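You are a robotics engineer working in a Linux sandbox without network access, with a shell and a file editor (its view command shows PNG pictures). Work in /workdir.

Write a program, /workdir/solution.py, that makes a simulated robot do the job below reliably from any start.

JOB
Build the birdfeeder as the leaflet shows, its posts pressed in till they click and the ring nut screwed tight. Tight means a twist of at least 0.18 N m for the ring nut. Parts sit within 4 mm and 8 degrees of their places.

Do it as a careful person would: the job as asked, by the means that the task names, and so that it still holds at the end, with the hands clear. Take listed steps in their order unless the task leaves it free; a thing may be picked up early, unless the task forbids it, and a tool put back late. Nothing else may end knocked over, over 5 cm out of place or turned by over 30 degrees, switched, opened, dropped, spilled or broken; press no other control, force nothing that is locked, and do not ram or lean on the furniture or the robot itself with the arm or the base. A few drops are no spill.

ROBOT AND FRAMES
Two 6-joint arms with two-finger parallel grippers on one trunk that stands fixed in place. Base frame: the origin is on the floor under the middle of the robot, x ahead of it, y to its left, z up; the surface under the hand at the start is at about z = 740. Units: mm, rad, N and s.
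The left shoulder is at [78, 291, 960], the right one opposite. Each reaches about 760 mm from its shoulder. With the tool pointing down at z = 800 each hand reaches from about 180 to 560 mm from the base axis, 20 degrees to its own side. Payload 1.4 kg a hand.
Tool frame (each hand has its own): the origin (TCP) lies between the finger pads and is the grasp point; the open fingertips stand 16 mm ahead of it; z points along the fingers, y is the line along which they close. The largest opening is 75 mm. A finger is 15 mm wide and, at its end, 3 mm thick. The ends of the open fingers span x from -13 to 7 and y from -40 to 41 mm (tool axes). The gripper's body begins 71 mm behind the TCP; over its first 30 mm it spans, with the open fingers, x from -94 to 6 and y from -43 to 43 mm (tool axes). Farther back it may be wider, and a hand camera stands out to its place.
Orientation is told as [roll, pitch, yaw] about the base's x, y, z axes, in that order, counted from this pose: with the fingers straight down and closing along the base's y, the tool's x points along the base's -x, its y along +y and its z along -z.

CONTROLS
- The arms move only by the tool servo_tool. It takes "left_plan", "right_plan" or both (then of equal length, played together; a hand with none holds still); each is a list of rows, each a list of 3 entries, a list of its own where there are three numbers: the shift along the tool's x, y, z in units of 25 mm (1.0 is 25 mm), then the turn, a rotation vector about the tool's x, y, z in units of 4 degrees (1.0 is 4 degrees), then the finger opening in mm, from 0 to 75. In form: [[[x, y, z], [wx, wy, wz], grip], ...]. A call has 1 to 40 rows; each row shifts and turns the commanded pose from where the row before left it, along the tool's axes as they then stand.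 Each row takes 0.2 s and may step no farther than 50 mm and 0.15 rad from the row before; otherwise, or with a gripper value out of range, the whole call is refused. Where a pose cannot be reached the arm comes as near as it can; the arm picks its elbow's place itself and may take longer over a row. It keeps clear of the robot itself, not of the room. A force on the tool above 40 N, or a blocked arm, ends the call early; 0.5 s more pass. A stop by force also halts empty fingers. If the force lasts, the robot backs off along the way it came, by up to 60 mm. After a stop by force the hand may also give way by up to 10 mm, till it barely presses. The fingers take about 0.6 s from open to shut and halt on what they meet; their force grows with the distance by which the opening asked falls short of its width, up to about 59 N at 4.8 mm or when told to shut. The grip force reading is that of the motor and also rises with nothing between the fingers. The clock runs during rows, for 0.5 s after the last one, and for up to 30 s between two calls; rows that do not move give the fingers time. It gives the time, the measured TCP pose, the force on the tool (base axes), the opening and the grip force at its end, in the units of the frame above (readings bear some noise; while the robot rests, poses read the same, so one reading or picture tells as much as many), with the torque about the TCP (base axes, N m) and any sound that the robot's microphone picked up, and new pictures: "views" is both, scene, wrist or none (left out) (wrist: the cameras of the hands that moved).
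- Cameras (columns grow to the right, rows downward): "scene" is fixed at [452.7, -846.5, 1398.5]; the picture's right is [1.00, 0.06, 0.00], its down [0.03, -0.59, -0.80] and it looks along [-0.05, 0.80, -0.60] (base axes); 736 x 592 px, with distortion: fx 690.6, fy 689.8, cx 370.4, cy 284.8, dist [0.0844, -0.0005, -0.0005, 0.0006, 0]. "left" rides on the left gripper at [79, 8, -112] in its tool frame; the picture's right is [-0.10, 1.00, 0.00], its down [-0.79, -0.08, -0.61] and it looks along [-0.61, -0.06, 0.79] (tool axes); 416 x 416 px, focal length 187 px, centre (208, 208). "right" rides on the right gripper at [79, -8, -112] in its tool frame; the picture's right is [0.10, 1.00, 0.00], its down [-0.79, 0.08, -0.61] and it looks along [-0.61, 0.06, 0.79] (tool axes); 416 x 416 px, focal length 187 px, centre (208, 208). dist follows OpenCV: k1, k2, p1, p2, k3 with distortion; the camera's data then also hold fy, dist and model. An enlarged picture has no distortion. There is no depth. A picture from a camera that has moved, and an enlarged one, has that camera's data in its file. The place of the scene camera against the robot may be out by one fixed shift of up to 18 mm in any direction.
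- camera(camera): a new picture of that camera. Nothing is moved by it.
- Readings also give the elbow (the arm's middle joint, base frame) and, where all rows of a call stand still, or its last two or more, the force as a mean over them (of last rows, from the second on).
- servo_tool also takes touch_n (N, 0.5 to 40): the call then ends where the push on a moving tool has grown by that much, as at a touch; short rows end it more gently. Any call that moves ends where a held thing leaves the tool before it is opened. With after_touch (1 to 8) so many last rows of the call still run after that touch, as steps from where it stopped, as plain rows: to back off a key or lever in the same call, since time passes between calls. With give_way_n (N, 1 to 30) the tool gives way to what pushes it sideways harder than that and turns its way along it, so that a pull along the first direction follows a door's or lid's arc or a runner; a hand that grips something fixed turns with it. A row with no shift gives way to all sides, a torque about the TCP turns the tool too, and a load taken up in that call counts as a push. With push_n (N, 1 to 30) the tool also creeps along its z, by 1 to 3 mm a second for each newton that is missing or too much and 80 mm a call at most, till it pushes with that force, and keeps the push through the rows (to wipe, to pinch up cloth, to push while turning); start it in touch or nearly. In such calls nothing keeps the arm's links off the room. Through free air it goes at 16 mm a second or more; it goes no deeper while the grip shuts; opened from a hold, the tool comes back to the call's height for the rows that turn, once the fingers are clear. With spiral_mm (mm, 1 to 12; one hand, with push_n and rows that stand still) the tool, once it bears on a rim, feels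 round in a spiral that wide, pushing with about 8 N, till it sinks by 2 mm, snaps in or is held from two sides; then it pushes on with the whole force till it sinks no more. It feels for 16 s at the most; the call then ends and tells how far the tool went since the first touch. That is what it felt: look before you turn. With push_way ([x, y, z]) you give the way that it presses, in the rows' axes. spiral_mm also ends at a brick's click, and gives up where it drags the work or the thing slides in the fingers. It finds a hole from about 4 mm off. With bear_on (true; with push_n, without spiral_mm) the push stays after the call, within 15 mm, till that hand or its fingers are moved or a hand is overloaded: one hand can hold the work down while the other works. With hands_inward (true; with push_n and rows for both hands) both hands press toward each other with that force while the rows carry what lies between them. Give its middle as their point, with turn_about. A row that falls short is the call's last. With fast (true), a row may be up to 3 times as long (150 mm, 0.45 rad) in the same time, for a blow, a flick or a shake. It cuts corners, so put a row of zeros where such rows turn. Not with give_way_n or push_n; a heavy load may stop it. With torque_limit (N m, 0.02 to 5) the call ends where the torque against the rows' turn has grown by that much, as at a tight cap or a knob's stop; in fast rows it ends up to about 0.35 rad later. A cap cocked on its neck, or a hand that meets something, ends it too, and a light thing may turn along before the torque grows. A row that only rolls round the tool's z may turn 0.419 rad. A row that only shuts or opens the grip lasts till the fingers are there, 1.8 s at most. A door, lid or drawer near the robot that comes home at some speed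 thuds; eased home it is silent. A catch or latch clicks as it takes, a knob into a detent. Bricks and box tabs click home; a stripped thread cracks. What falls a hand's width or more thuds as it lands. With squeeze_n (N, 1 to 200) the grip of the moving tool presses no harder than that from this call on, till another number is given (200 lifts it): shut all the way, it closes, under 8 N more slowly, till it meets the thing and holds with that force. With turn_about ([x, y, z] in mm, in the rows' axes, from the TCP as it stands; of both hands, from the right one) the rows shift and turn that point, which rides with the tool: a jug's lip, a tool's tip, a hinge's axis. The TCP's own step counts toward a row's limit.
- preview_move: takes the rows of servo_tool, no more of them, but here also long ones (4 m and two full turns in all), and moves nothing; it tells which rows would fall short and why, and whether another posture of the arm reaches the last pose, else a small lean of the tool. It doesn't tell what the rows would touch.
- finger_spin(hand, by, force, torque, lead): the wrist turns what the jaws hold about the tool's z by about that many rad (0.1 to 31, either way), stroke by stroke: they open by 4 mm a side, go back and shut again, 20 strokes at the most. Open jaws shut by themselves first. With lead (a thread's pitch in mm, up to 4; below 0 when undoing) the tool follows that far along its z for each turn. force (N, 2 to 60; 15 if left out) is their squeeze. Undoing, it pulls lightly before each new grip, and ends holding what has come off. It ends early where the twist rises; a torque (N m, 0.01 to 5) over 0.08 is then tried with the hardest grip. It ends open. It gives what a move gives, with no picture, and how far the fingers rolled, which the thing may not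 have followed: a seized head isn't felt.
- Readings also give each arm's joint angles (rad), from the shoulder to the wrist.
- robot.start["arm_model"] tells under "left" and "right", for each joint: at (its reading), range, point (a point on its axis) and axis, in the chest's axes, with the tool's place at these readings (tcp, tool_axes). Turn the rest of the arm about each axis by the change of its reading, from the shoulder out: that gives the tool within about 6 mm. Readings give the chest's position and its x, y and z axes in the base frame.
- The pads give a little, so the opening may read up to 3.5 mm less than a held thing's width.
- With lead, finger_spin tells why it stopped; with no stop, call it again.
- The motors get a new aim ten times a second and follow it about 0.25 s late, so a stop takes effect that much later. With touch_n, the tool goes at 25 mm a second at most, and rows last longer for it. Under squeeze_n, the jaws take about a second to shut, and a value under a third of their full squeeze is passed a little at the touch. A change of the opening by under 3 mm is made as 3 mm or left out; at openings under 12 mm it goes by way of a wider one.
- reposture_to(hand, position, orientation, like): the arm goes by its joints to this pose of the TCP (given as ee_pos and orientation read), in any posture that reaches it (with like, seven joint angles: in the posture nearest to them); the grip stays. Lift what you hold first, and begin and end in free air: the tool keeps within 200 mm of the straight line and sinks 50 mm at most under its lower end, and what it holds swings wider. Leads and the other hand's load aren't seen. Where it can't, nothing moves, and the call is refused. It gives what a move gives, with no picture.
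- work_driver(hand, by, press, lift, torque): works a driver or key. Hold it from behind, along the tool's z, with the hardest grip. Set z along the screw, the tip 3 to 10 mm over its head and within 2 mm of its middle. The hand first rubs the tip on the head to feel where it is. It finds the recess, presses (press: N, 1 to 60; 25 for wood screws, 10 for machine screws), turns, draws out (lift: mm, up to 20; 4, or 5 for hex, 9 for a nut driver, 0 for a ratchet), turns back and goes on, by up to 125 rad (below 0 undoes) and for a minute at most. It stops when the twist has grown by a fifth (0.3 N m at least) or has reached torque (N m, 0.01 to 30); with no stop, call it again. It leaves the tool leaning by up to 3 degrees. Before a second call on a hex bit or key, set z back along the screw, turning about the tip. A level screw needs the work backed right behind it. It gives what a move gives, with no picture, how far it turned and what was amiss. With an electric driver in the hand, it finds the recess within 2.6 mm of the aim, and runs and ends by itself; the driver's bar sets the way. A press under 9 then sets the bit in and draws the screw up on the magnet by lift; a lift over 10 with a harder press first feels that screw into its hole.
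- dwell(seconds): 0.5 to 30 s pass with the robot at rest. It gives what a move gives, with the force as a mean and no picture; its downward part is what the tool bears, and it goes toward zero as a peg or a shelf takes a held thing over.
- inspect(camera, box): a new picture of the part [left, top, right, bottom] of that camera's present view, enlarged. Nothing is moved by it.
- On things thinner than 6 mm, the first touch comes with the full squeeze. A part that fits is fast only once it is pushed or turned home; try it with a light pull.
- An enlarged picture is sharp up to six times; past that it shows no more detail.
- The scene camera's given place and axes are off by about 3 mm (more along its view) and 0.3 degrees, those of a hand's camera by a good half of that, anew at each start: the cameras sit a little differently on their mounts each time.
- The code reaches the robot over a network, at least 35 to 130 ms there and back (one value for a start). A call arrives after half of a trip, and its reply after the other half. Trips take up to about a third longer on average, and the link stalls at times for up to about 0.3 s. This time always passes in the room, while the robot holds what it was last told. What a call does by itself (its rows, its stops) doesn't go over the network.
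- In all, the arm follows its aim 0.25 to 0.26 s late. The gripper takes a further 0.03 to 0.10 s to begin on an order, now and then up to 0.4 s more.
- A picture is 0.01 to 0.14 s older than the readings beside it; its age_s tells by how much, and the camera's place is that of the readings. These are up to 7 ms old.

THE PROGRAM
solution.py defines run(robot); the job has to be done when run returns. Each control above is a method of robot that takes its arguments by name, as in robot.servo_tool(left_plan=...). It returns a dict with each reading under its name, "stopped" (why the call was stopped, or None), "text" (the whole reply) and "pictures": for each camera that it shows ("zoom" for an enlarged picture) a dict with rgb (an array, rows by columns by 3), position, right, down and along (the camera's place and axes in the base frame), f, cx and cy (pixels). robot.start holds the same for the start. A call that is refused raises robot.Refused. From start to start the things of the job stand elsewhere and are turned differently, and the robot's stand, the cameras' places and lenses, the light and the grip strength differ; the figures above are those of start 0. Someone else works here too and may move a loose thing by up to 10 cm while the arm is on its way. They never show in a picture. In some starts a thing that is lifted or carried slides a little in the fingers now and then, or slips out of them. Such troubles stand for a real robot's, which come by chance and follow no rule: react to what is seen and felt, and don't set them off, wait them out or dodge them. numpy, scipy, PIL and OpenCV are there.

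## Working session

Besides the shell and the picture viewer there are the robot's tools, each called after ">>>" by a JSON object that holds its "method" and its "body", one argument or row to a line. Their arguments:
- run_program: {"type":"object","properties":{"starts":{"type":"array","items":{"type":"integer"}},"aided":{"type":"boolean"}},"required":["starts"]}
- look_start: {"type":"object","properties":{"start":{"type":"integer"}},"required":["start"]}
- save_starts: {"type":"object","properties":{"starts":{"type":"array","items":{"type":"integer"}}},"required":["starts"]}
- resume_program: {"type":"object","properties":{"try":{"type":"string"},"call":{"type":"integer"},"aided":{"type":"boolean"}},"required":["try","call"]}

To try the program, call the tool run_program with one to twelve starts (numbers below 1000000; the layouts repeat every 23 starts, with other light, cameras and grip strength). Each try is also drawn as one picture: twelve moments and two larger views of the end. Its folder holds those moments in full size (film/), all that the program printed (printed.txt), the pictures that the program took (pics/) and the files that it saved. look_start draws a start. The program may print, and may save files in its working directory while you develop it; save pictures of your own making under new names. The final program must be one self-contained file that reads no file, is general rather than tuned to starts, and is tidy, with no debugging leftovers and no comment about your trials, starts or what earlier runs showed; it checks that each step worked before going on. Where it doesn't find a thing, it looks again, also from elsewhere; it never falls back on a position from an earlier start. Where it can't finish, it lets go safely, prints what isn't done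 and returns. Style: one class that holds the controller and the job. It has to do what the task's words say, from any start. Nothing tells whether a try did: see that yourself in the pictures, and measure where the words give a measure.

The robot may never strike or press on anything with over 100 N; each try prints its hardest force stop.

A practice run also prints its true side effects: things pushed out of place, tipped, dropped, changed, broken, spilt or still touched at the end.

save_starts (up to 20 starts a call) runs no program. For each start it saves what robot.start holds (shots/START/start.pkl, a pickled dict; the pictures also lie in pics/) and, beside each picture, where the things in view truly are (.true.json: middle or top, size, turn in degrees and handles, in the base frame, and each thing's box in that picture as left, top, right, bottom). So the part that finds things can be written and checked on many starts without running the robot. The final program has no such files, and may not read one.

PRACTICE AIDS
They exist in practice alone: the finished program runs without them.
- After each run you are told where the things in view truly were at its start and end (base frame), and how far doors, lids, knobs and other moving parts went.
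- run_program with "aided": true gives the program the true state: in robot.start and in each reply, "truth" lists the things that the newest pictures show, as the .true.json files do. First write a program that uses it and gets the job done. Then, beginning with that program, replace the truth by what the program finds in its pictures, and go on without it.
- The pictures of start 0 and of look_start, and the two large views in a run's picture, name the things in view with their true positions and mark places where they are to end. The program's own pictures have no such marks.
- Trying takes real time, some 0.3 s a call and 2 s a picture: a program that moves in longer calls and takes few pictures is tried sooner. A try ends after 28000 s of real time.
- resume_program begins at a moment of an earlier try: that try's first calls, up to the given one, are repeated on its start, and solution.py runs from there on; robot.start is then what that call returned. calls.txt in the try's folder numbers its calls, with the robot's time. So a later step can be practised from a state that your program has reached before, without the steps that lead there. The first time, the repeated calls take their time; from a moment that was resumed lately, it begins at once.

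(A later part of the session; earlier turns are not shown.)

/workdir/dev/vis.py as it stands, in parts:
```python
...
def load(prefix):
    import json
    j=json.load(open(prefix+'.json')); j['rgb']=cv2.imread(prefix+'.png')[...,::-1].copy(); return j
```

```bash
cd /workdir && cat src/f_job.py; cat dev/tail.py dev/x_job.py dev/feas.py
```

```text
    # ------------------------------------------------------------ measuring parts

    def measure(self, arm, thing):
        """Finds anew, from close by, where a standing thing is. Returns whether it is still about there."""
        view = self.look_at(arm, thing.kind, [thing.pose], 10)
        tilt = 10 if thing.kind == 'nut' else 2
        found = fit([shadowless(view) if thing.kind == 'nut' else view], SHAPES[thing.kind], thing.pose,
                    (8, 8, 3, tilt, tilt, 6), self.standing(thing), 10 * view.f / norm(
                        view.camera[:3, 3] - thing.pose[:3, 3]), reaches=FAR)
        if found.quality > 0.55 and found.count > 25:
            self.move(thing, found.pose)
        return found.quality > 0.55 and found.count > 25

    def fit_feeder(self, view, spread, anchor, slide):
        """Fits the base, with the posts that are fast in it, to a view; slide is how many mm to search."""
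        base = self.base
        posts = [post for post in self.all_of('post') if post.holder is base]
        shape = joined(SHAPES['base'], *((SHAPES['post'], inv(base.pose) @ post.pose) for post in posts))
        loads = [(SHAPES[arm.load.kind], self.load_pose(arm)) for arm in self.arms if arm.load]
        return fit([view], shape, base.pose, spread, self.standing(base, *posts) + loads,
                   slide * view.f / norm(view.camera[:3, 3] - carry(base.pose, anchor)), anchor, FAR)

    def measure_base(self, arm, point):
        """Finds the base anew as this arm sees it, with most care for a point in the base's frame."""
        points = np.array([(125 * i, 125 * j, 10) for i, j in CORNERS] + [point + (0, 0, 20)])
        found = self.fit_feeder(self.look(arm, carry(self.base.pose, points)), (8, 8, 4, 1, 1, 3), point, 10)
        if found.quality < 0.6 or found.count < 50:
            raise RuntimeError('the base was not where it had been')
        self.move(self.base, found.pose)

    def load_pose(self, arm):
        return self.tool(arm) @ inv(arm.load.grip)

    def measure_load(self, plan):
        """Finds how the load stands to its place, from both hands' cameras. Returns whether it could."""
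        arm, thing, shape = plan.arm, plan.thing, SHAPES[plan.thing.kind]
        mouth = plan.mouth
        points = np.vstack([carry(self.load_pose(arm), np.vstack(hulls(shape))),
                            carry(self.base.pose, mouth - (0, 0, 20))])
        points = np.vstack([points + 12 * np.array(corner) for corner in product(SIGNS, repeat=3)])
        own, side = self.look(arm, points), self.look(self.other(arm), points)
        found = self.fit_feeder(own, (2, 2, 1.5, 0.15, 0.15, 0.5), mouth, 4)
        if found.quality > 0.5:
            self.move(self.base, found.pose)
        side.camera = self.base.pose @ plan.eye
        found = self.fit_feeder(side, (2, 2, 1.5, 0.15, 0.15, 0.5), mouth, 4)
        if found.quality > 0.5:
            plan.eye = inv(found.pose) @ side.camera
        side.camera = self.base.pose @ plan.eye
        back = inv(self.tool(arm))
        for view in (own, side):
            view.camera, view.balls = back @ view.camera, placed_balls(back, view.balls)
        found = fit([own, side], shape, inv(thing.grip), (2.5, 1.5, 2.5, 1.5, 4, 1.5),
                    [(other, back @ where) for other, where in self.standing()], 10, thing.grip[:3, 3], FAR)
        if found.quality > 0.5 and found.count > 30:
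            thing.grip = inv(found.pose)
        return found.quality > 0.5 and found.count > 30

    def watch(self, plan):
        """Brings the other hand to where its camera sees the load meet its guide from the side."""
        arm, eye, kind = plan.arm, self.other(plan.arm), KINDS[plan.thing.kind]
        shape, where = SHAPES[plan.thing.kind], self.base.pose @ shift(z=kind.mouth + 5) @ plan.place
        tools = np.array([self.goal(plan, height) for height in (kind.mouth + 5, plan.release, kind.clear + 25)])
        balls = arm_balls(arm.model, joints_for(arm.model, tools), hand_balls(arm.side, plan.width))
        own = unit(where[:3, 3] - (tools[0] @ arm.mount)[:3, 3])
        gazes = self.gazes(eye, where[:3, 3], (260, 310, 370), range(10, 80, 12))
        values, lens, others = [], self.lens(eye), np.vstack(balls)
        for tool in gazes:
            mine = arm_balls(eye.model, joints_for(eye.model, tool), hand_balls(eye.side, 75))
            room = (cdist(mine[:, :3], others[:, :3]) - mine[:, 3:] - others[:, 3]).min()
            view = Record(**{**vars(lens), 'camera': tool @ eye.mount}, balls=balls[0], rgb=np.zeros((PICTURE, PICTURE)))
            ray = where[:3, 3] - view.camera[:3, 3]
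            seen = len(samples(view, shape, where, self.standing())[0])
            values.append((room > 45) * seen * norm(np.cross(unit(ray), own)) * np.hypot(*unit(ray)[:2]) ** 0.5
                          * (unit(ray)[2] < -0.3) / norm(ray) ** 0.5)
        if not np.any(values):
            raise RuntimeError('the %s cannot be watched' % plan.thing.kind)
        self.travel(eye, gazes[np.argmax(values)])
        self.measure_base(eye, plan.mouth)
        plan.eye = inv(self.base.pose) @ self.lens(eye).camera

    # ------------------------------------------------------------ taking and placing

    def plan(self, things, places):
        """The best way to take one of the things and put it in one of the places on the base."""
        best = Record(value=-np.inf)
        for thing, arm in product(things, self.arms):
            kind = KINDS[thing.kind]
            obstacles = self.obstacles(None, thing)
            grips, widths, taking = pick_options(arm.model, thing.kind, thing.pose, TABLE, obstacles, HOVER)
            if not len(grips):
                continue
            goals = (np.array(places)[:, None] @ kind.turns).reshape(-1, 4, 4)
            placing, release = place_options(arm.model, grips, widths, self.base.pose @ goals, obstacles,
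                                             kind.clear + 20, kind.drop)
            value = taking[:, None] + placing
            i, j = np.unravel_index(value.argmax(), value.shape)
            if value[i, j] > best.value:
                best = Record(value=value[i, j], thing=thing, arm=arm, grip=grips[i], width=widths[i],
                              place=goals[j], release=release[i, j])
        if best.value == -np.inf:
            raise RuntimeError('no hand can bring the %s to its place' % things[0].kind)
        return best

    def take(self, plan):
        arm, thing = plan.arm, plan.thing
        self.park(self.other(arm))
        arm.opening = min(plan.width + 12, 75)
        self.travel(arm, shift(z=HOVER) @ thing.pose @ plan.grip)
        if not self.measure(arm, thing):
            self.refind(thing.holder or thing, arm)
            raise RuntimeError('the %s was not where it had been' % thing.kind)
        tool = thing.pose @ plan.grip
        self.reach(arm, shift(z=25) @ tool)
        self.reach(arm, shift(z=5) @ tool, 8)
        self.settle(arm, tool, np.zeros(3), 1.0)
        self.set_fingers(arm, 0)
        self.play(arm, [arm.aim] * 2)
        held = self.tool(arm)
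        grip = inv(thing.pose) @ held
        thing.grip = plan.grip @ shift(*(inv(plan.grip) @ grip)[:3, 3] * (1, 0, 1))
        arm.load, thing.holder = thing, None
        self.glide(arm, shift(z=18) @ arm.aim, 6)
        self.reach(arm, shift(z=HOVER) @ held)
        if not plan.width - 4.5 < self.width(arm) < plan.width + 2:
            raise RuntimeError('the %s was not gripped well' % thing.kind)

    def goal(self, plan, height):
        """The tool's pose with the load so high above its place."""
        return self.base.pose @ shift(z=height) @ plan.place @ plan.thing.grip

    def offset(self, plan):
        """Where the load's foot is, from its place, in the base's axes."""
        return (inv(self.base.pose) @ self.load_pose(plan.arm) - plan.place)[:3, 3]

    def line_up(self, plan):
        arm, kind = plan.arm, KINDS[plan.thing.kind]
        plan.mouth = carry(plan.place, (0, 0, SHAPES[plan.thing.kind].low[2] + kind.mouth))
        self.travel(arm, self.goal(plan, kind.clear + 20))
        self.watch(plan)
        self.measure_base(arm, plan.mouth)
        self.measure_load(plan)
        self.reach(arm, self.goal(plan, kind.mouth + 8), 8)
        if not self.measure_load(plan):
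            raise RuntimeError('the %s cannot be seen in the hand' % plan.thing.kind)

    def enter(self, plan):
        """Brings the load into the mouth of its guide."""
        arm, mouth = plan.arm, KINDS[plan.thing.kind].mouth
        for _ in range(10):
            self.settle(arm, self.goal(plan, mouth + 2.5), inv(plan.thing.grip)[:3, 3], 0.6)
            self.glide(arm, shift(z=mouth - 7 - self.offset(plan)[2]) @ arm.aim, 1.5)
            if self.offset(plan)[2] < mouth - 4:
                return
            self.reach(arm, self.goal(plan, mouth + 5), 4)
            self.measure_load(plan)
        raise RuntimeError('the %s does not go in' % plan.thing.kind)

    def lower(self, plan):
        """Slides the load down its guide, to where it is let go."""
        arm = plan.arm
        for _ in range(4):
            self.reach(arm, self.goal(plan, plan.release - 3), 6, touch_n=12)
            if self.offset(plan)[2] < plan.release + 2:
                return
        raise RuntimeError('the %s is stuck' % plan.thing.kind)

    def press(self, plan):
        """Presses the load down till it clicks, and keeps the soft wrist from swerving."""
        arm, start = plan.arm, plan.arm.aim
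        for _ in range(9):
            step = winding(arm.model, self.joints(arm), self.load_pose(arm)[:3, 3], (0, 0, -4))
            step += self.lack(arm, self.goal(plan, self.offset(plan)[2])) * (0, 0, 0, 0.7, 0.7, 0.7)
            if self.creep(arm, step) or self.reading.get('heard'):
                break
        clicked = bool(self.reading.get('heard'))
        self.glide(arm, start, 5)
        return clicked

    def let_go(self, plan):
        arm, thing = plan.arm, plan.thing
        self.set_fingers(arm, plan.width + 7)
        self.play(arm, [arm.aim] * 2)
        self.reach(arm, self.goal(plan, KINDS[thing.kind].clear + 20), 12)
        arm.load, thing.grip, thing.holder, thing.pose = None, None, self.base, self.base.pose @ plan.place

# ================= dev =================
import pickle, time, os, traceback, sys
np.set_printoptions(precision=2,suppress=True,linewidth=170)
T0=time.time()
DEV=Record(b=None,proxy=None,views=[],moves=[])
def log(*a):
    with open('log.txt','a') as f: print('[%d %.0fs %.0fw]'%(DEV.proxy.n,DEV.b.reading['t'],time.time()-T0) if DEV.b else '',*a,file=f)
def draw(v,items,scale=1,obstacles=()):
    im=cv2.resize(v.rgb[...,::-1],None,fx=scale,fy=scale,interpolation=cv2.INTER_CUBIC)
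    for sh,T in items:
        P,uv,n=samples(v,sh,T,obstacles)
        if not len(P): continue
        d,w=nearest_edges(v,uv,n,2)
        for p,dd,ww in zip((uv+0.5)*scale-0.5,d,w):
            cv2.circle(im,tuple(np.round(p*16).astype(int).tolist()),14,(255,255,0) if abs(dd)<1.2 and ww>0.2 else (255,0,255),-1,cv2.LINE_AA,4)
    return im
def ty(T):
    z=T[:3,2]; y=T[:3,1]; yaw=np.arctan2(-y[0],y[1]); return '%d/%d/%d'%(np.degrees(yaw),np.degrees(np.arctan2(z[0]*cos(yaw)+z[1]*sin(yaw),-z[2])),np.degrees(np.arcsin(y[2])))
def g6(a,b): 
    g=gap(a,b); return np.r_[g[:3],np.degrees(g[3:])]
def p6(T): return np.r_[T[:3,3],np.degrees(turn_of(T))].round(1)
class Proxy:
    def __init__(s,robot,n=0): s._r=robot; s.n=n; s.start=robot.start; s.Refused=robot.Refused; s.truth=robot.start.get('truth')
    def __getattr__(s,name):
        f=getattr(s._r,name)
        def call(**k):
            s.n+=1; r=f(**k)
            if r.get('truth'): s.truth=r['truth']
            if name not in('inspect','camera'):
                extra=[l for l in r['text'].split('\n') if l.split(':')[0].strip() not in r and l.strip()]
                snd={k2:v for k2,v in r.items() if (not k2.startswith(('left','right','chest','t','pictures')) or 'reach' in k2 or 'slip' in k2 or 'slid' in k2) and v}
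                snd={k2:v for k2,v in snd.items() if not k2.startswith('stopped in')}
                if snd or extra: log('   reply',str(snd)[:260],extra)
                DEV.moves.append(dict(n=s.n,name=name,k=k,aims=[a.aim for a in DEV.b.arms],r={a:b for a,b in r.items() if a not in('pictures','text','truth')}))
            return r
        return call
_fit=fit
def fit(views,shape,start,spread,obstacles=(),*a,**k):
    r=_fit(views,shape,start,spread,obstacles,*a,**k); kind=([n for n,s in SHAPES.items() if s is shape]+['other'])[0]; who=sys._getframe(1).f_code.co_name
    if who not in('<genexpr>','<listcomp>'):
        log('  fit',who,kind,'q%.2f'%r.quality,r.count,g6(start,r.pose)); [keep(v,kind,shape,r,obstacles,who,i) for i,v in enumerate(views)]
    return r
def keep(v,kind,shape,r,obstacles,who,i=0):
    os.makedirs('v',exist_ok=True); name='v/%04d_%s_%s_%d'%(DEV.proxy.n,who,kind,i)
    while os.path.exists(name+'.jpg'): name+='b'
    cv2.imwrite(name+'.jpg',draw(v,[(shape,r.pose)],1,obstacles))
    pickle.dump(dict(png=cv2.imencode('.png',v.rgb)[1],f=v.f,centre=v.centre,camera=v.camera,balls=v.balls,pose=r.pose,quality=r.quality,count=r.count,kind=kind,things=[(t.kind,t.pose) for t in DEV.b.things if t.grip is None],obstacles=[([n for n,s in SHAPES.items() if s is o][0],w) for o,w in obstacles]),open(name+'.pkl','wb'))
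def checkpoint(tag=''):
    b=DEV.b; os.makedirs('state',exist_ok=True); log('CHECKPOINT',tag)
    pickle.dump(({k:v for k,v in b.__dict__.items() if k not in('robot','reading')},{k:v for k,v in b.reading.items() if k!='pictures'},DEV.proxy.start),open('state/%d.pkl'%DEV.proxy.n,'wb'))
    pickle.dump(DEV.moves,open('moves.pkl','wb'))
def begin(robot):
    DEV.proxy=Proxy(robot)
    if robot.start['t']>0.01:
        folder,n=open('/workdir/resume.txt').read().split(); state,reading,start=pickle.load(open('/workdir/runs/%s/state/%s.pkl'%(folder,n),'rb'))
        b=Builder.__new__(Builder); b.__dict__.update(state); b.robot=DEV.proxy; b.reading={**reading,**{k:v for k,v in robot.start.items() if k in reading}}; DEV.proxy.start=start; DEV.proxy.n=int(n); DEV.b=b
        log('resumed',folder,n,reading['t'],[g6(pose(reading[a.name+'_ee_pos']),pose(b.reading[a.name+'_ee_pos']))[:3] for a in b.arms])
        return b,True
    DEV.b=Builder(DEV.proxy); return DEV.b,False
def wrap(name,after=None):
    f=getattr(Builder,name)
    def g(self,*a,**k):
        log(name,*[getattr(x,'name',None) or getattr(x,'kind',None) or (x if isinstance(x,(str,int,float)) or (isinstance(x,list) and isinstance(x[0],str)) else p6(x) if getattr(x,'shape',0)==(4,4) else '') for x in a])
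        try: r=f(self,*a,**k)
        except RuntimeError as e: log(name,'RAISED',e); raise
        if after: after(self,r,*a)
        return r
    setattr(Builder,name,g)
_identify=Builder.identify
def identify(self,arm,kind,rough):
    got=[]; global fit; f=fit
    def spy(*a,**k): r=_fit(*a,**k); got.append((r,a[0][0])); return r
    fit=spy
    try: r=_identify(self,arm,kind,rough)
    finally: fit=f
    if got:
        x,v=max(got,key=lambda g:g[0].count*g[0].quality**2); keep(v,kind,FULL_RACK if kind=='rack' else SHAPES[kind],x,self.standing(),'id')
        log('  identify',kind,'OK' if r else 'no','s%.2f/%.2f q%.2f'%(rough[0].score,getattr(x,'score',-1),x.quality),x.count,p6(x.pose))
    else: log('  identify',kind,'nothing',p6(rough[0].pose))
    return r
Builder.identify=identify
for name in ('scan','search','calibrate','refind'): wrap(name)

def after_plan(b,r,*a): log('  plan',r.arm.name,'v%.1f'%r.value,r.thing.pose[:2,3],ty(r.thing.pose@r.grip),'->',r.place[:2,3],ty(b.base.pose@r.place@r.grip),'rel',r.release,'grip',r.grip[:3,3])
wrap('plan',after_plan)
wrap('take',lambda b,r,p:log('  held',b.width(p.arm),g6(inv(p.grip),inv(p.thing.grip))))
wrap('line_up',lambda b,r,p:log('  offset',b.offset(p)))

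def st(b,p,tag):
    arm=p.arm
    log(tag,b.offset(p),'rot',g6(b.goal(p,0),b.tool(arm))[3:],'F',b.reading[arm.name+'_contact_force'],'lag',(arm.aim-arm.read)[:3,3],'w',b.width(arm))
def spy(name):
    f=getattr(Builder,name)
    def g(self,arm,*a,**k):
        r=f(self,arm,*a,**k); p=getattr(self,'p',None)
        if p and p.arm is arm and arm.load is p.thing and norm(self.offset(p)[:2])<30: st(self,p,'    '+name+'<'+sys._getframe(1).f_code.co_name)
        return r
    setattr(Builder,name,g)
for name in ('creep','glide'): spy(name)
for name in ('enter','lower','press','let_go'): wrap(name,lambda b,r,p:log('  ->',r))
wrap('watch',lambda b,r,p:log('  eye',(b.base.pose@p.eye)[:3,3]-(b.base.pose@p.place)[:3,3],ty(b.tool(b.other(p.arm)))))
wrap('measure_load',lambda b,r,p:st(b,p,'  seen %s'%r))
KINDS_TO_DO=['cone','post']
def far_first(b,kind):
    taken=[t.pose[:3,3] for t in b.all_of(kind) if t.holder is b.base]
    free=[s for s in seats(kind) if all(norm((b.base.pose@s)[:2,3]-t[:2])>10 for t in taken)]
    return sorted(free,key=lambda s:-(b.base.pose@s)[0,3])
def run(robot):
    b,resumed=begin(robot)
    try:
        if not resumed: b.survey(); checkpoint('survey')
        for kind in KINDS_TO_DO:
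            while far_first(b,kind):
                p=b.p=b.plan([t for t in b.all_of(kind) if t.holder is not b.base],far_first(b,kind)[:1])
                b.take(p); b.line_up(p); checkpoint('lined '+kind); b.enter(p); b.lower(p)
                if kind=='post': b.press(p)
                b.let_go(p); b.look_at(b.other(p.arm),kind,[p.thing.pose],15); checkpoint('placed '+kind)
    except Exception: log(traceback.format_exc()); print('EXC'); checkpoint('exc')
exec(open('/workdir/dev/off.py').read())
exec(open('/workdir/src/e_class.py').read()+open('/workdir/src/f_job.py').read())
def make(k):
    b=Builder.__new__(Builder); b.things=[]; b.random=np.random.default_rng(0)
    b.arms=[Record(name=n,side=s,model=arm_model(s),plain=arm_model(s),load=None) for n,s in SIDE.items()]
    for kind,T in sorted(truth(k),key=lambda x:x[0]!='base'):
        if kind not in('post','pane'): b.add(kind,T)
    return b
if __name__=='__main__':
  for k in map(int,sys.argv[1:]):
    b=make(k); out=[]; t0=time.time()
    for kind in ('cone','post','pane','cup','perch','frame','roof','washer'):
        free=sorted(seats(kind),key=lambda s:-(b.base.pose@s)[0,3]); o=kind+':'
        while free:
            loose=[t for t in b.all_of(kind) if t.holder is not b.base]
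            if not loose: o+=' unknown'; break
            try:
                p=b.plan(loose,free[:1]); t=p.thing; o+=' %s%s(%.0f)'%(p.arm.name[0],ty(t.pose@p.grip).split('/')[1],p.value)+('^%d'%p.release if p.release else '')
            except RuntimeError: t=loose[0]; o+=' FAIL%s'%[l.pose[:2,3].round().tolist() for l in loose]
            t.pose,t.holder=b.base.pose@free.pop(0),b.base
        out.append(o)
    print(k,b.base.pose[:2,3],int(np.degrees(yaw_of(b.base.pose))),' | '.join(out),'%.0fs'%(time.time()-t0),flush=True)
```

```bash
cd /workdir && cat dev/off.py; ls runs; ls start0 start0/pics; ls shots | head -30
```

```text
import sys,json,glob,time,pickle
for f in sorted(glob.glob('/workdir/src/[a-d]_*.py')): exec(compile(open(f).read(),f,'exec'))
SIDE={'left':1,'right':-1}
np.set_printoptions(precision=2,suppress=True,linewidth=170)
def truth(k):
    T={}
    for f in sorted(glob.glob(f'/workdir/shots/{k}/pics/*.true.json')):
        for t in json.load(open(f))['things']: T[(t['name'],tuple(t['centre']))]=t
    return from_truth(T.values())
def from_truth(L):
    W=[]
    for t in L:
        kind=t['name'].split()[-1]; x,y,_=t['centre']; a=radians(t['yaw'])
        if kind=='post':
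            rack=shift(x,y,TABLE)@about(2,a+pi/2)@shift(0,-105); W.append(('rack',rack))
            for kk in RACK_PLACES: W+=[(kk,rack@p) for p in RACK_PLACES[kk]]
        elif kind!='pane' and kind in SHAPES: W.append((kind,shift(x,y,TABLE)@about(2,a)))
    return W
def ty(T):
    z=T[:3,2]; y=T[:3,1]; yaw=np.arctan2(-y[0],y[1]); return '%d/%d'%(np.degrees(yaw),np.degrees(np.arctan2(z[0]*cos(yaw)+z[1]*sin(yaw),-z[2])))
def draw(v,items,scale=2,obstacles=()):
    im=cv2.resize(v.rgb[...,::-1],None,fx=scale,fy=scale,interpolation=cv2.INTER_CUBIC)
    for sh,T in items:
        P,uv,n=samples(v,sh,T,obstacles)
        if not len(P): continue
        d,w=nearest_edges(v,uv,n,2)
        for p,dd,ww in zip((uv+0.5)*scale-0.5,d,w):
            cv2.circle(im,tuple(np.round(p*16).astype(int).tolist()),18,(255,255,0) if abs(dd)<1.2 and ww>0.2 else (255,0,255),-1,cv2.LINE_AA,4)
    return im
def campose(p):
    T=np.eye(4); T[:3,:3]=Rotation.from_matrix(np.array([p['right'],p['down'],p['along']],float).T).as_matrix(); T[:3,3]=p['position']; return T
def toolpose(r,h):
    T=np.eye(4); T[:3,:3]=Rotation.from_euler('xyz',r[h+'_orientation']).as_matrix(); T[:3,3]=r[h+'_ee_pos']; return T@about(1,pi)
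sys.path.insert(0,'/workdir'); from mont import mont
NOB=np.zeros((0,4))
def start_views(k):
    s=pickle.load(open(f'/workdir/shots/{k}/start.pkl','rb')); out=[]
    for h in SIDE:
        p=s['pictures'][h]; v=view_of(p,campose(p),placed_balls(toolpose(s,h),hand_balls(SIDE[h],75))); v.hand=h; v.mount=inv(toolpose(s,h))@v.camera; v.k=k
        v.truth=json.load(open(f'/workdir/shots/{k}/pics/000_{h}.true.json'))['things']; out.append(v)
    return out
SHOTS=sorted(int(f.split('/')[-1]) for f in glob.glob('/workdir/shots/*'))
def bundle(fn,par,obs,free=None,iters=3,reach=2.5,spread=(50,50,50,30,30,30),sd=5):
    """obs: list of [views,T]; refines dims and poses"""
    par=dict(par); keys=free or list(par); p0=np.array([par[k] for k in keys],float); T0=[o[1] for o in obs]; Wp=1/np.r_[spread[:3],radians(spread[3:])]
    for it in range(iters):
        sh=fn(**par); data=[]
        for k,(vs,T) in enumerate(obs):
            for v in vs:
                P,uv,n=samples(v,sh,T)
                if len(P)<3: continue
                allp=outline(sh,carry(inv(T),v.camera[:3,3]))[0]; idx=norm(P[:,None]-allp,axis=2).argmin(1)
                d,w=nearest_edges(v,uv,n,reach); data.append((k,v,idx,uv+d[:,None]*n,n,w))
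        def res(p,xs):
            s=fn(**{**par,**dict(zip(keys,p))}); out=[]
            for k,v,idx,tg,n,w in data:
                T=nudged(obs[k][1],xs[k],obs[k][1][:3,3]); P=outline(s,carry(inv(T),v.camera[:3,3]))[0][idx]
                out.append(((tg-pixels(v,carry(T,P)))*n).sum(1))
            return np.concatenate(out)
        p=np.array([par[k] for k in keys],float); xs=np.zeros((len(obs),6)); W=np.concatenate([d[5] for d in data]); own=np.concatenate([[d[0]]*len(d[2]) for d in data])
        for inner in range(3):
            r=res(p,xs); J=np.zeros((len(r),len(p)+6*len(obs)))
            for i in range(len(p)):
                q=p.copy(); q[i]+=1e-3; J[:,i]=(res(q,xs)-r)/1e-3
            for i in range(6):
                x=xs.copy(); x[:,i]+=1e-4; J[np.arange(len(r)),len(p)+6*own+i]=(res(p,x)-r)/1e-4
            w=W/(1+(r/(reach*0.3))**2)**2; pr=np.r_[np.full(len(p),1/sd**2),np.tile(Wp**2,len(obs))]; dev=np.r_[p-p0,np.ravel([gap(a,o[1])+x for a,o,x in zip(T0,obs,xs)])]
            H=J.T@(J*w[:,None])+np.diag(pr); dx=-np.linalg.solve(H,J.T@(w*r)+pr*dev); p+=dx[:len(p)]; xs+=dx[len(p):].reshape(-1,6)
        par.update(zip(keys,p))
        for k in range(len(obs)): obs[k][1]=nudged(obs[k][1],xs[k],obs[k][1][:3,3])
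    e=np.sqrt(np.diag(inv(H)))[:len(p)]*0.4
    print('rms %.2f in %.2f'%(np.sqrt((w*r*r).sum()/w.sum()),(np.abs(r)<1).mean()),' '.join('%s=%.2f(%.2f)'%(k,par[k],x) for k,x in zip(keys,e)))
    return par
def loadv(d,camera=None,balls=NOB):
    v=view_of(dict(rgb=cv2.imdecode(d['png'],1),f=d['f'],cx=d['centre'][0]+.5,cy=d['centre'][1]+.5),d['camera'] if camera is None else camera,balls); v.__dict__.update({k:x for k,x in d.items() if k not in('png','camera','f','centre','balls')}); return v
def saved(pattern,minq=0,minn=0):
    out=[]
    for f in sorted(glob.glob('/workdir/runs/'+pattern+'.pkl')):
        d=pickle.load(open(f,'rb'))
        if d['quality']>=minq and d['count']>=minn: v=loadv(d,balls=d['balls']); v.file=f; out.append(v)
    return out
def crop(v,sh,T,size=380,obstacles=()):
    uv=pixels(v,carry(T,np.vstack(hulls(sh)))).clip(0,len(v.rgb)); c=(uv.min(0)+uv.max(0))/2; half=np.ptp(uv,axis=0).max()/2+8; s=size/2/half
    M=np.array([[s,0,size/2-s*c[0]],[0,s,size/2-s*c[1]]]); im=cv2.warpAffine(v.rgb[...,::-1],M,(size,size),flags=cv2.INTER_CUBIC)
    P,uv,n=samples(v,sh,T,obstacles)
    if not len(P): return im
    d,w=nearest_edges(v,uv,n,2)
    for p,dd,ww in zip(uv*s+M[:,2],d,w): cv2.circle(im,tuple(np.round(p*16).astype(int).tolist()),16,(255,255,0) if abs(dd)<1.2 and ww>0.2 else (255,0,255),-1,cv2.LINE_AA,4)
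    return im
def refit(kind,fn,par,V,free=None,spread=(8,8,3,1,1,8),n=4,**k):
    o=[]
    for v in V:
        r=fit([v],fn(**par),v.pose,spread,search=6,reaches=FAR); o.append([[v],r.pose])
    par=bundle(fn,par,o,free,spread=spread,**k); print([round(fit(x[0],fn(**par),x[1],spread).quality,2) for x in o])
    return [crop(x[0][0],fn(**par),x[1]) for x in o[:n]]
def scatter(sets,xl,yl,size=250):
    im=np.full((size,size,3),255,np.uint8); f=lambda x,y:(int((x/xl+1)*size/2),int((1-y/yl)*size/2))
    for g in np.arange(-100,101,10): cv2.line(im,f(g,-yl),f(g,yl),(0,0,0) if g==0 else (220,)*3); cv2.line(im,f(-xl,g),f(xl,g),(0,0,0) if g==0 else (220,)*3)
    for (X,Y),c in zip(sets,((255,0,0),(0,0,255),(0,150,0))):
        for x,y in zip(X,Y): cv2.circle(im,f(x,y),2,c,-1)
    return cv2.copyMakeBorder(im,2,2,2,2,0)
002_start1
003_start1
004_start4
005_start1
006_start1
007_start1
007_start2
007_start6
008_start11
009_start11
010_start0
012_start0
012_start1
013_start0
013_start1
014_start0
015_start0
015_start1
016_start0
017_start0
018_start0
019_start0
019_start1
019_start2
020_start0
020_start1
020_start2
start0:
pics

start0/pics:
000_left.json
000_left.png
000_right.json
000_right.png
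000_scene.json
000_scene.png
0
1
10
11
2
23
24
25
26
27
28
29
3
30
31
32
33
34
4
46
47
48
49
5
50
51
52
53
6
7
```

View /workdir/start0/pics/000_scene.png

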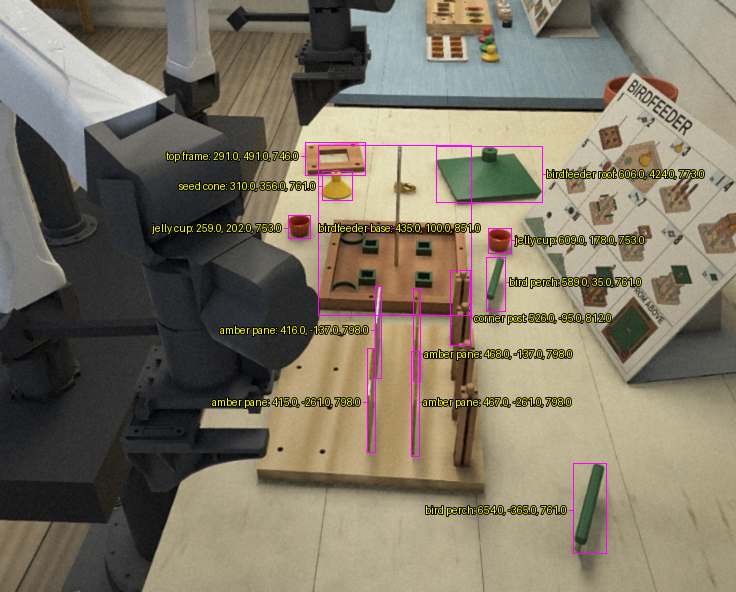

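```bash
cd /workdir && ls runs/020_start0 runs/020_start0/film pics; cat shots/0/pics/000_scene.true.json | python3 -c "
import json,sys
d=json.load(sys.stdin)
print(d.keys())
for t in d['things']: print(t)
" | cut -c1-260; nproc; free -g
```

```text
pics:
a.png
b.png
leaf.png
m0.png
m1.png
m2.png

runs/020_start0:
calls.txt
film
film.png
log.txt
moves.pkl
pics
printed.txt
solution.py
state
v

runs/020_start0/film:
00_0s.png
01_25s.png
02_55s.png
03_81s.png
04_107s.png
05_137s.png
06_163s.png
07_210s.png
08_267s.png
09_331s.png
10_409s.png
11_508s.png
dict_keys(['time_s', 'things'])
{'name': 'birdfeeder base', 'centre': [435.0, 100.0, 851.0], 'size': [230.0, 230.0, 222.0], 'yaw': -90.0, 'tilt': 0, 'foot_top_z': [740.0, 962.0], 'box': [318, 145, 471, 315]}
{'name': 'seed cone', 'centre': [310.0, 356.0, 761.0], 'size': [60.0, 57.0, 42.0], 'yaw': 91.0, 'tilt': 0, 'foot_top_z': [740.0, 782.0], 'box': [322, 171, 352, 200]}
{'name': 'amber pane', 'centre': [468.0, -137.0, 798.0], 'size': [79.0, 3.0, 108.0], 'yaw': -91.0, 'tilt': 0, 'foot_top_z': [744.0, 852.0], 'box': [413, 288, 420, 381]}
{'name': 'bird perch', 'centre': [251.0, -178.0, 761.0], 'size': [104.0, 12.0, 43.0], 'yaw': -146.0, 'tilt': 0, 'foot_top_z': [740.0, 783.0]}
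{'name': 'amber pane', 'centre': [467.0, -261.0, 798.0], 'size': [79.0, 3.0, 108.0], 'yaw': -91.0, 'tilt': 0, 'foot_top_z': [744.0, 852.0], 'box': [411, 351, 419, 456]}
{'name': 'bird perch', 'centre': [589.0, 35.0, 761.0], 'size': [104.0, 12.0, 43.0], 'yaw': -104.0, 'tilt': 0, 'foot_top_z': [740.0, 783.0], 'box': [486, 257, 505, 311]}
{'name': 'amber pane', 'centre': [416.0, -137.0, 798.0], 'size': [79.0, 3.0, 108.0], 'yaw': -91.0, 'tilt': 0, 'foot_top_z': [744.0, 852.0], 'box': [375, 286, 381, 378]}
{'name': 'bird perch', 'centre': [252.0, 0.0, 761.0], 'size': [104.0, 12.0, 43.0], 'yaw': -43.0, 'tilt': 0, 'foot_top_z': [740.0, 783.0]}
{'name': 'amber pane', 'centre': [415.0, -261.0, 798.0], 'size': [79.0, 3.0, 108.0], 'yaw': -91.0, 'tilt': 0, 'foot_top_z': [744.0, 852.0], 'box': [367, 348, 375, 452]}
{'name': 'bird perch', 'centre': [654.0, -365.0, 761.0], 'size': [104.0, 12.0, 43.0], 'yaw': -112.0, 'tilt': 0, 'foot_top_z': [740.0, 783.0], 'box': [573, 463, 606, 553]}
{'name': 'jelly cup', 'centre': [609.0, 178.0, 753.0], 'size': [40.0, 38.0, 26.0], 'yaw': 144.0, 'tilt': 0, 'foot_top_z': [740.0, 766.0], 'box': [488, 228, 511, 253]}
{'name': 'jelly cup', 'centre': [259.0, 202.0, 753.0], 'size': [40.0, 38.0, 26.0], 'yaw': -123.0, 'tilt': 0, 'foot_top_z': [740.0, 766.0], 'box': [288, 215, 310, 238]}
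{'name': 'top frame', 'centre': [291.0, 491.0, 746.0], 'size': [118.0, 118.0, 12.0], 'yaw': -169.0, 'tilt': 0, 'foot_top_z': [740.0, 752.0], 'box': [305, 142, 365, 175]}
{'name': 'birdfeeder roof', 'centre': [606.0, 424.0, 773.0], 'size': [170.0, 170.0, 66.0], 'yaw': -77.0, 'tilt': 0, 'foot_top_z': [740.0, 806.0], 'box': [436, 146, 542, 202]}
{'name': 'roof washer', 'centre': [252.0, 98.0, 742.0], 'size': [26.0, 25.0, 5.0], 'yaw': 177.0, 'tilt': 0, 'foot_top_z': [740.0, 745.0]}
{'name': 'corner post', 'centre': [526.0, -95.0, 812.0], 'size': [18.0, 18.0, 136.0], 'yaw': -91.0, 'tilt': 0, 'foot_top_z': [744.0, 880.0], 'box': [450, 270, 470, 345]}
2
               total        used        free      shared  buff/cache   available
Mem:               3           0           3           0           0           3
Swap:              0           0           0
```

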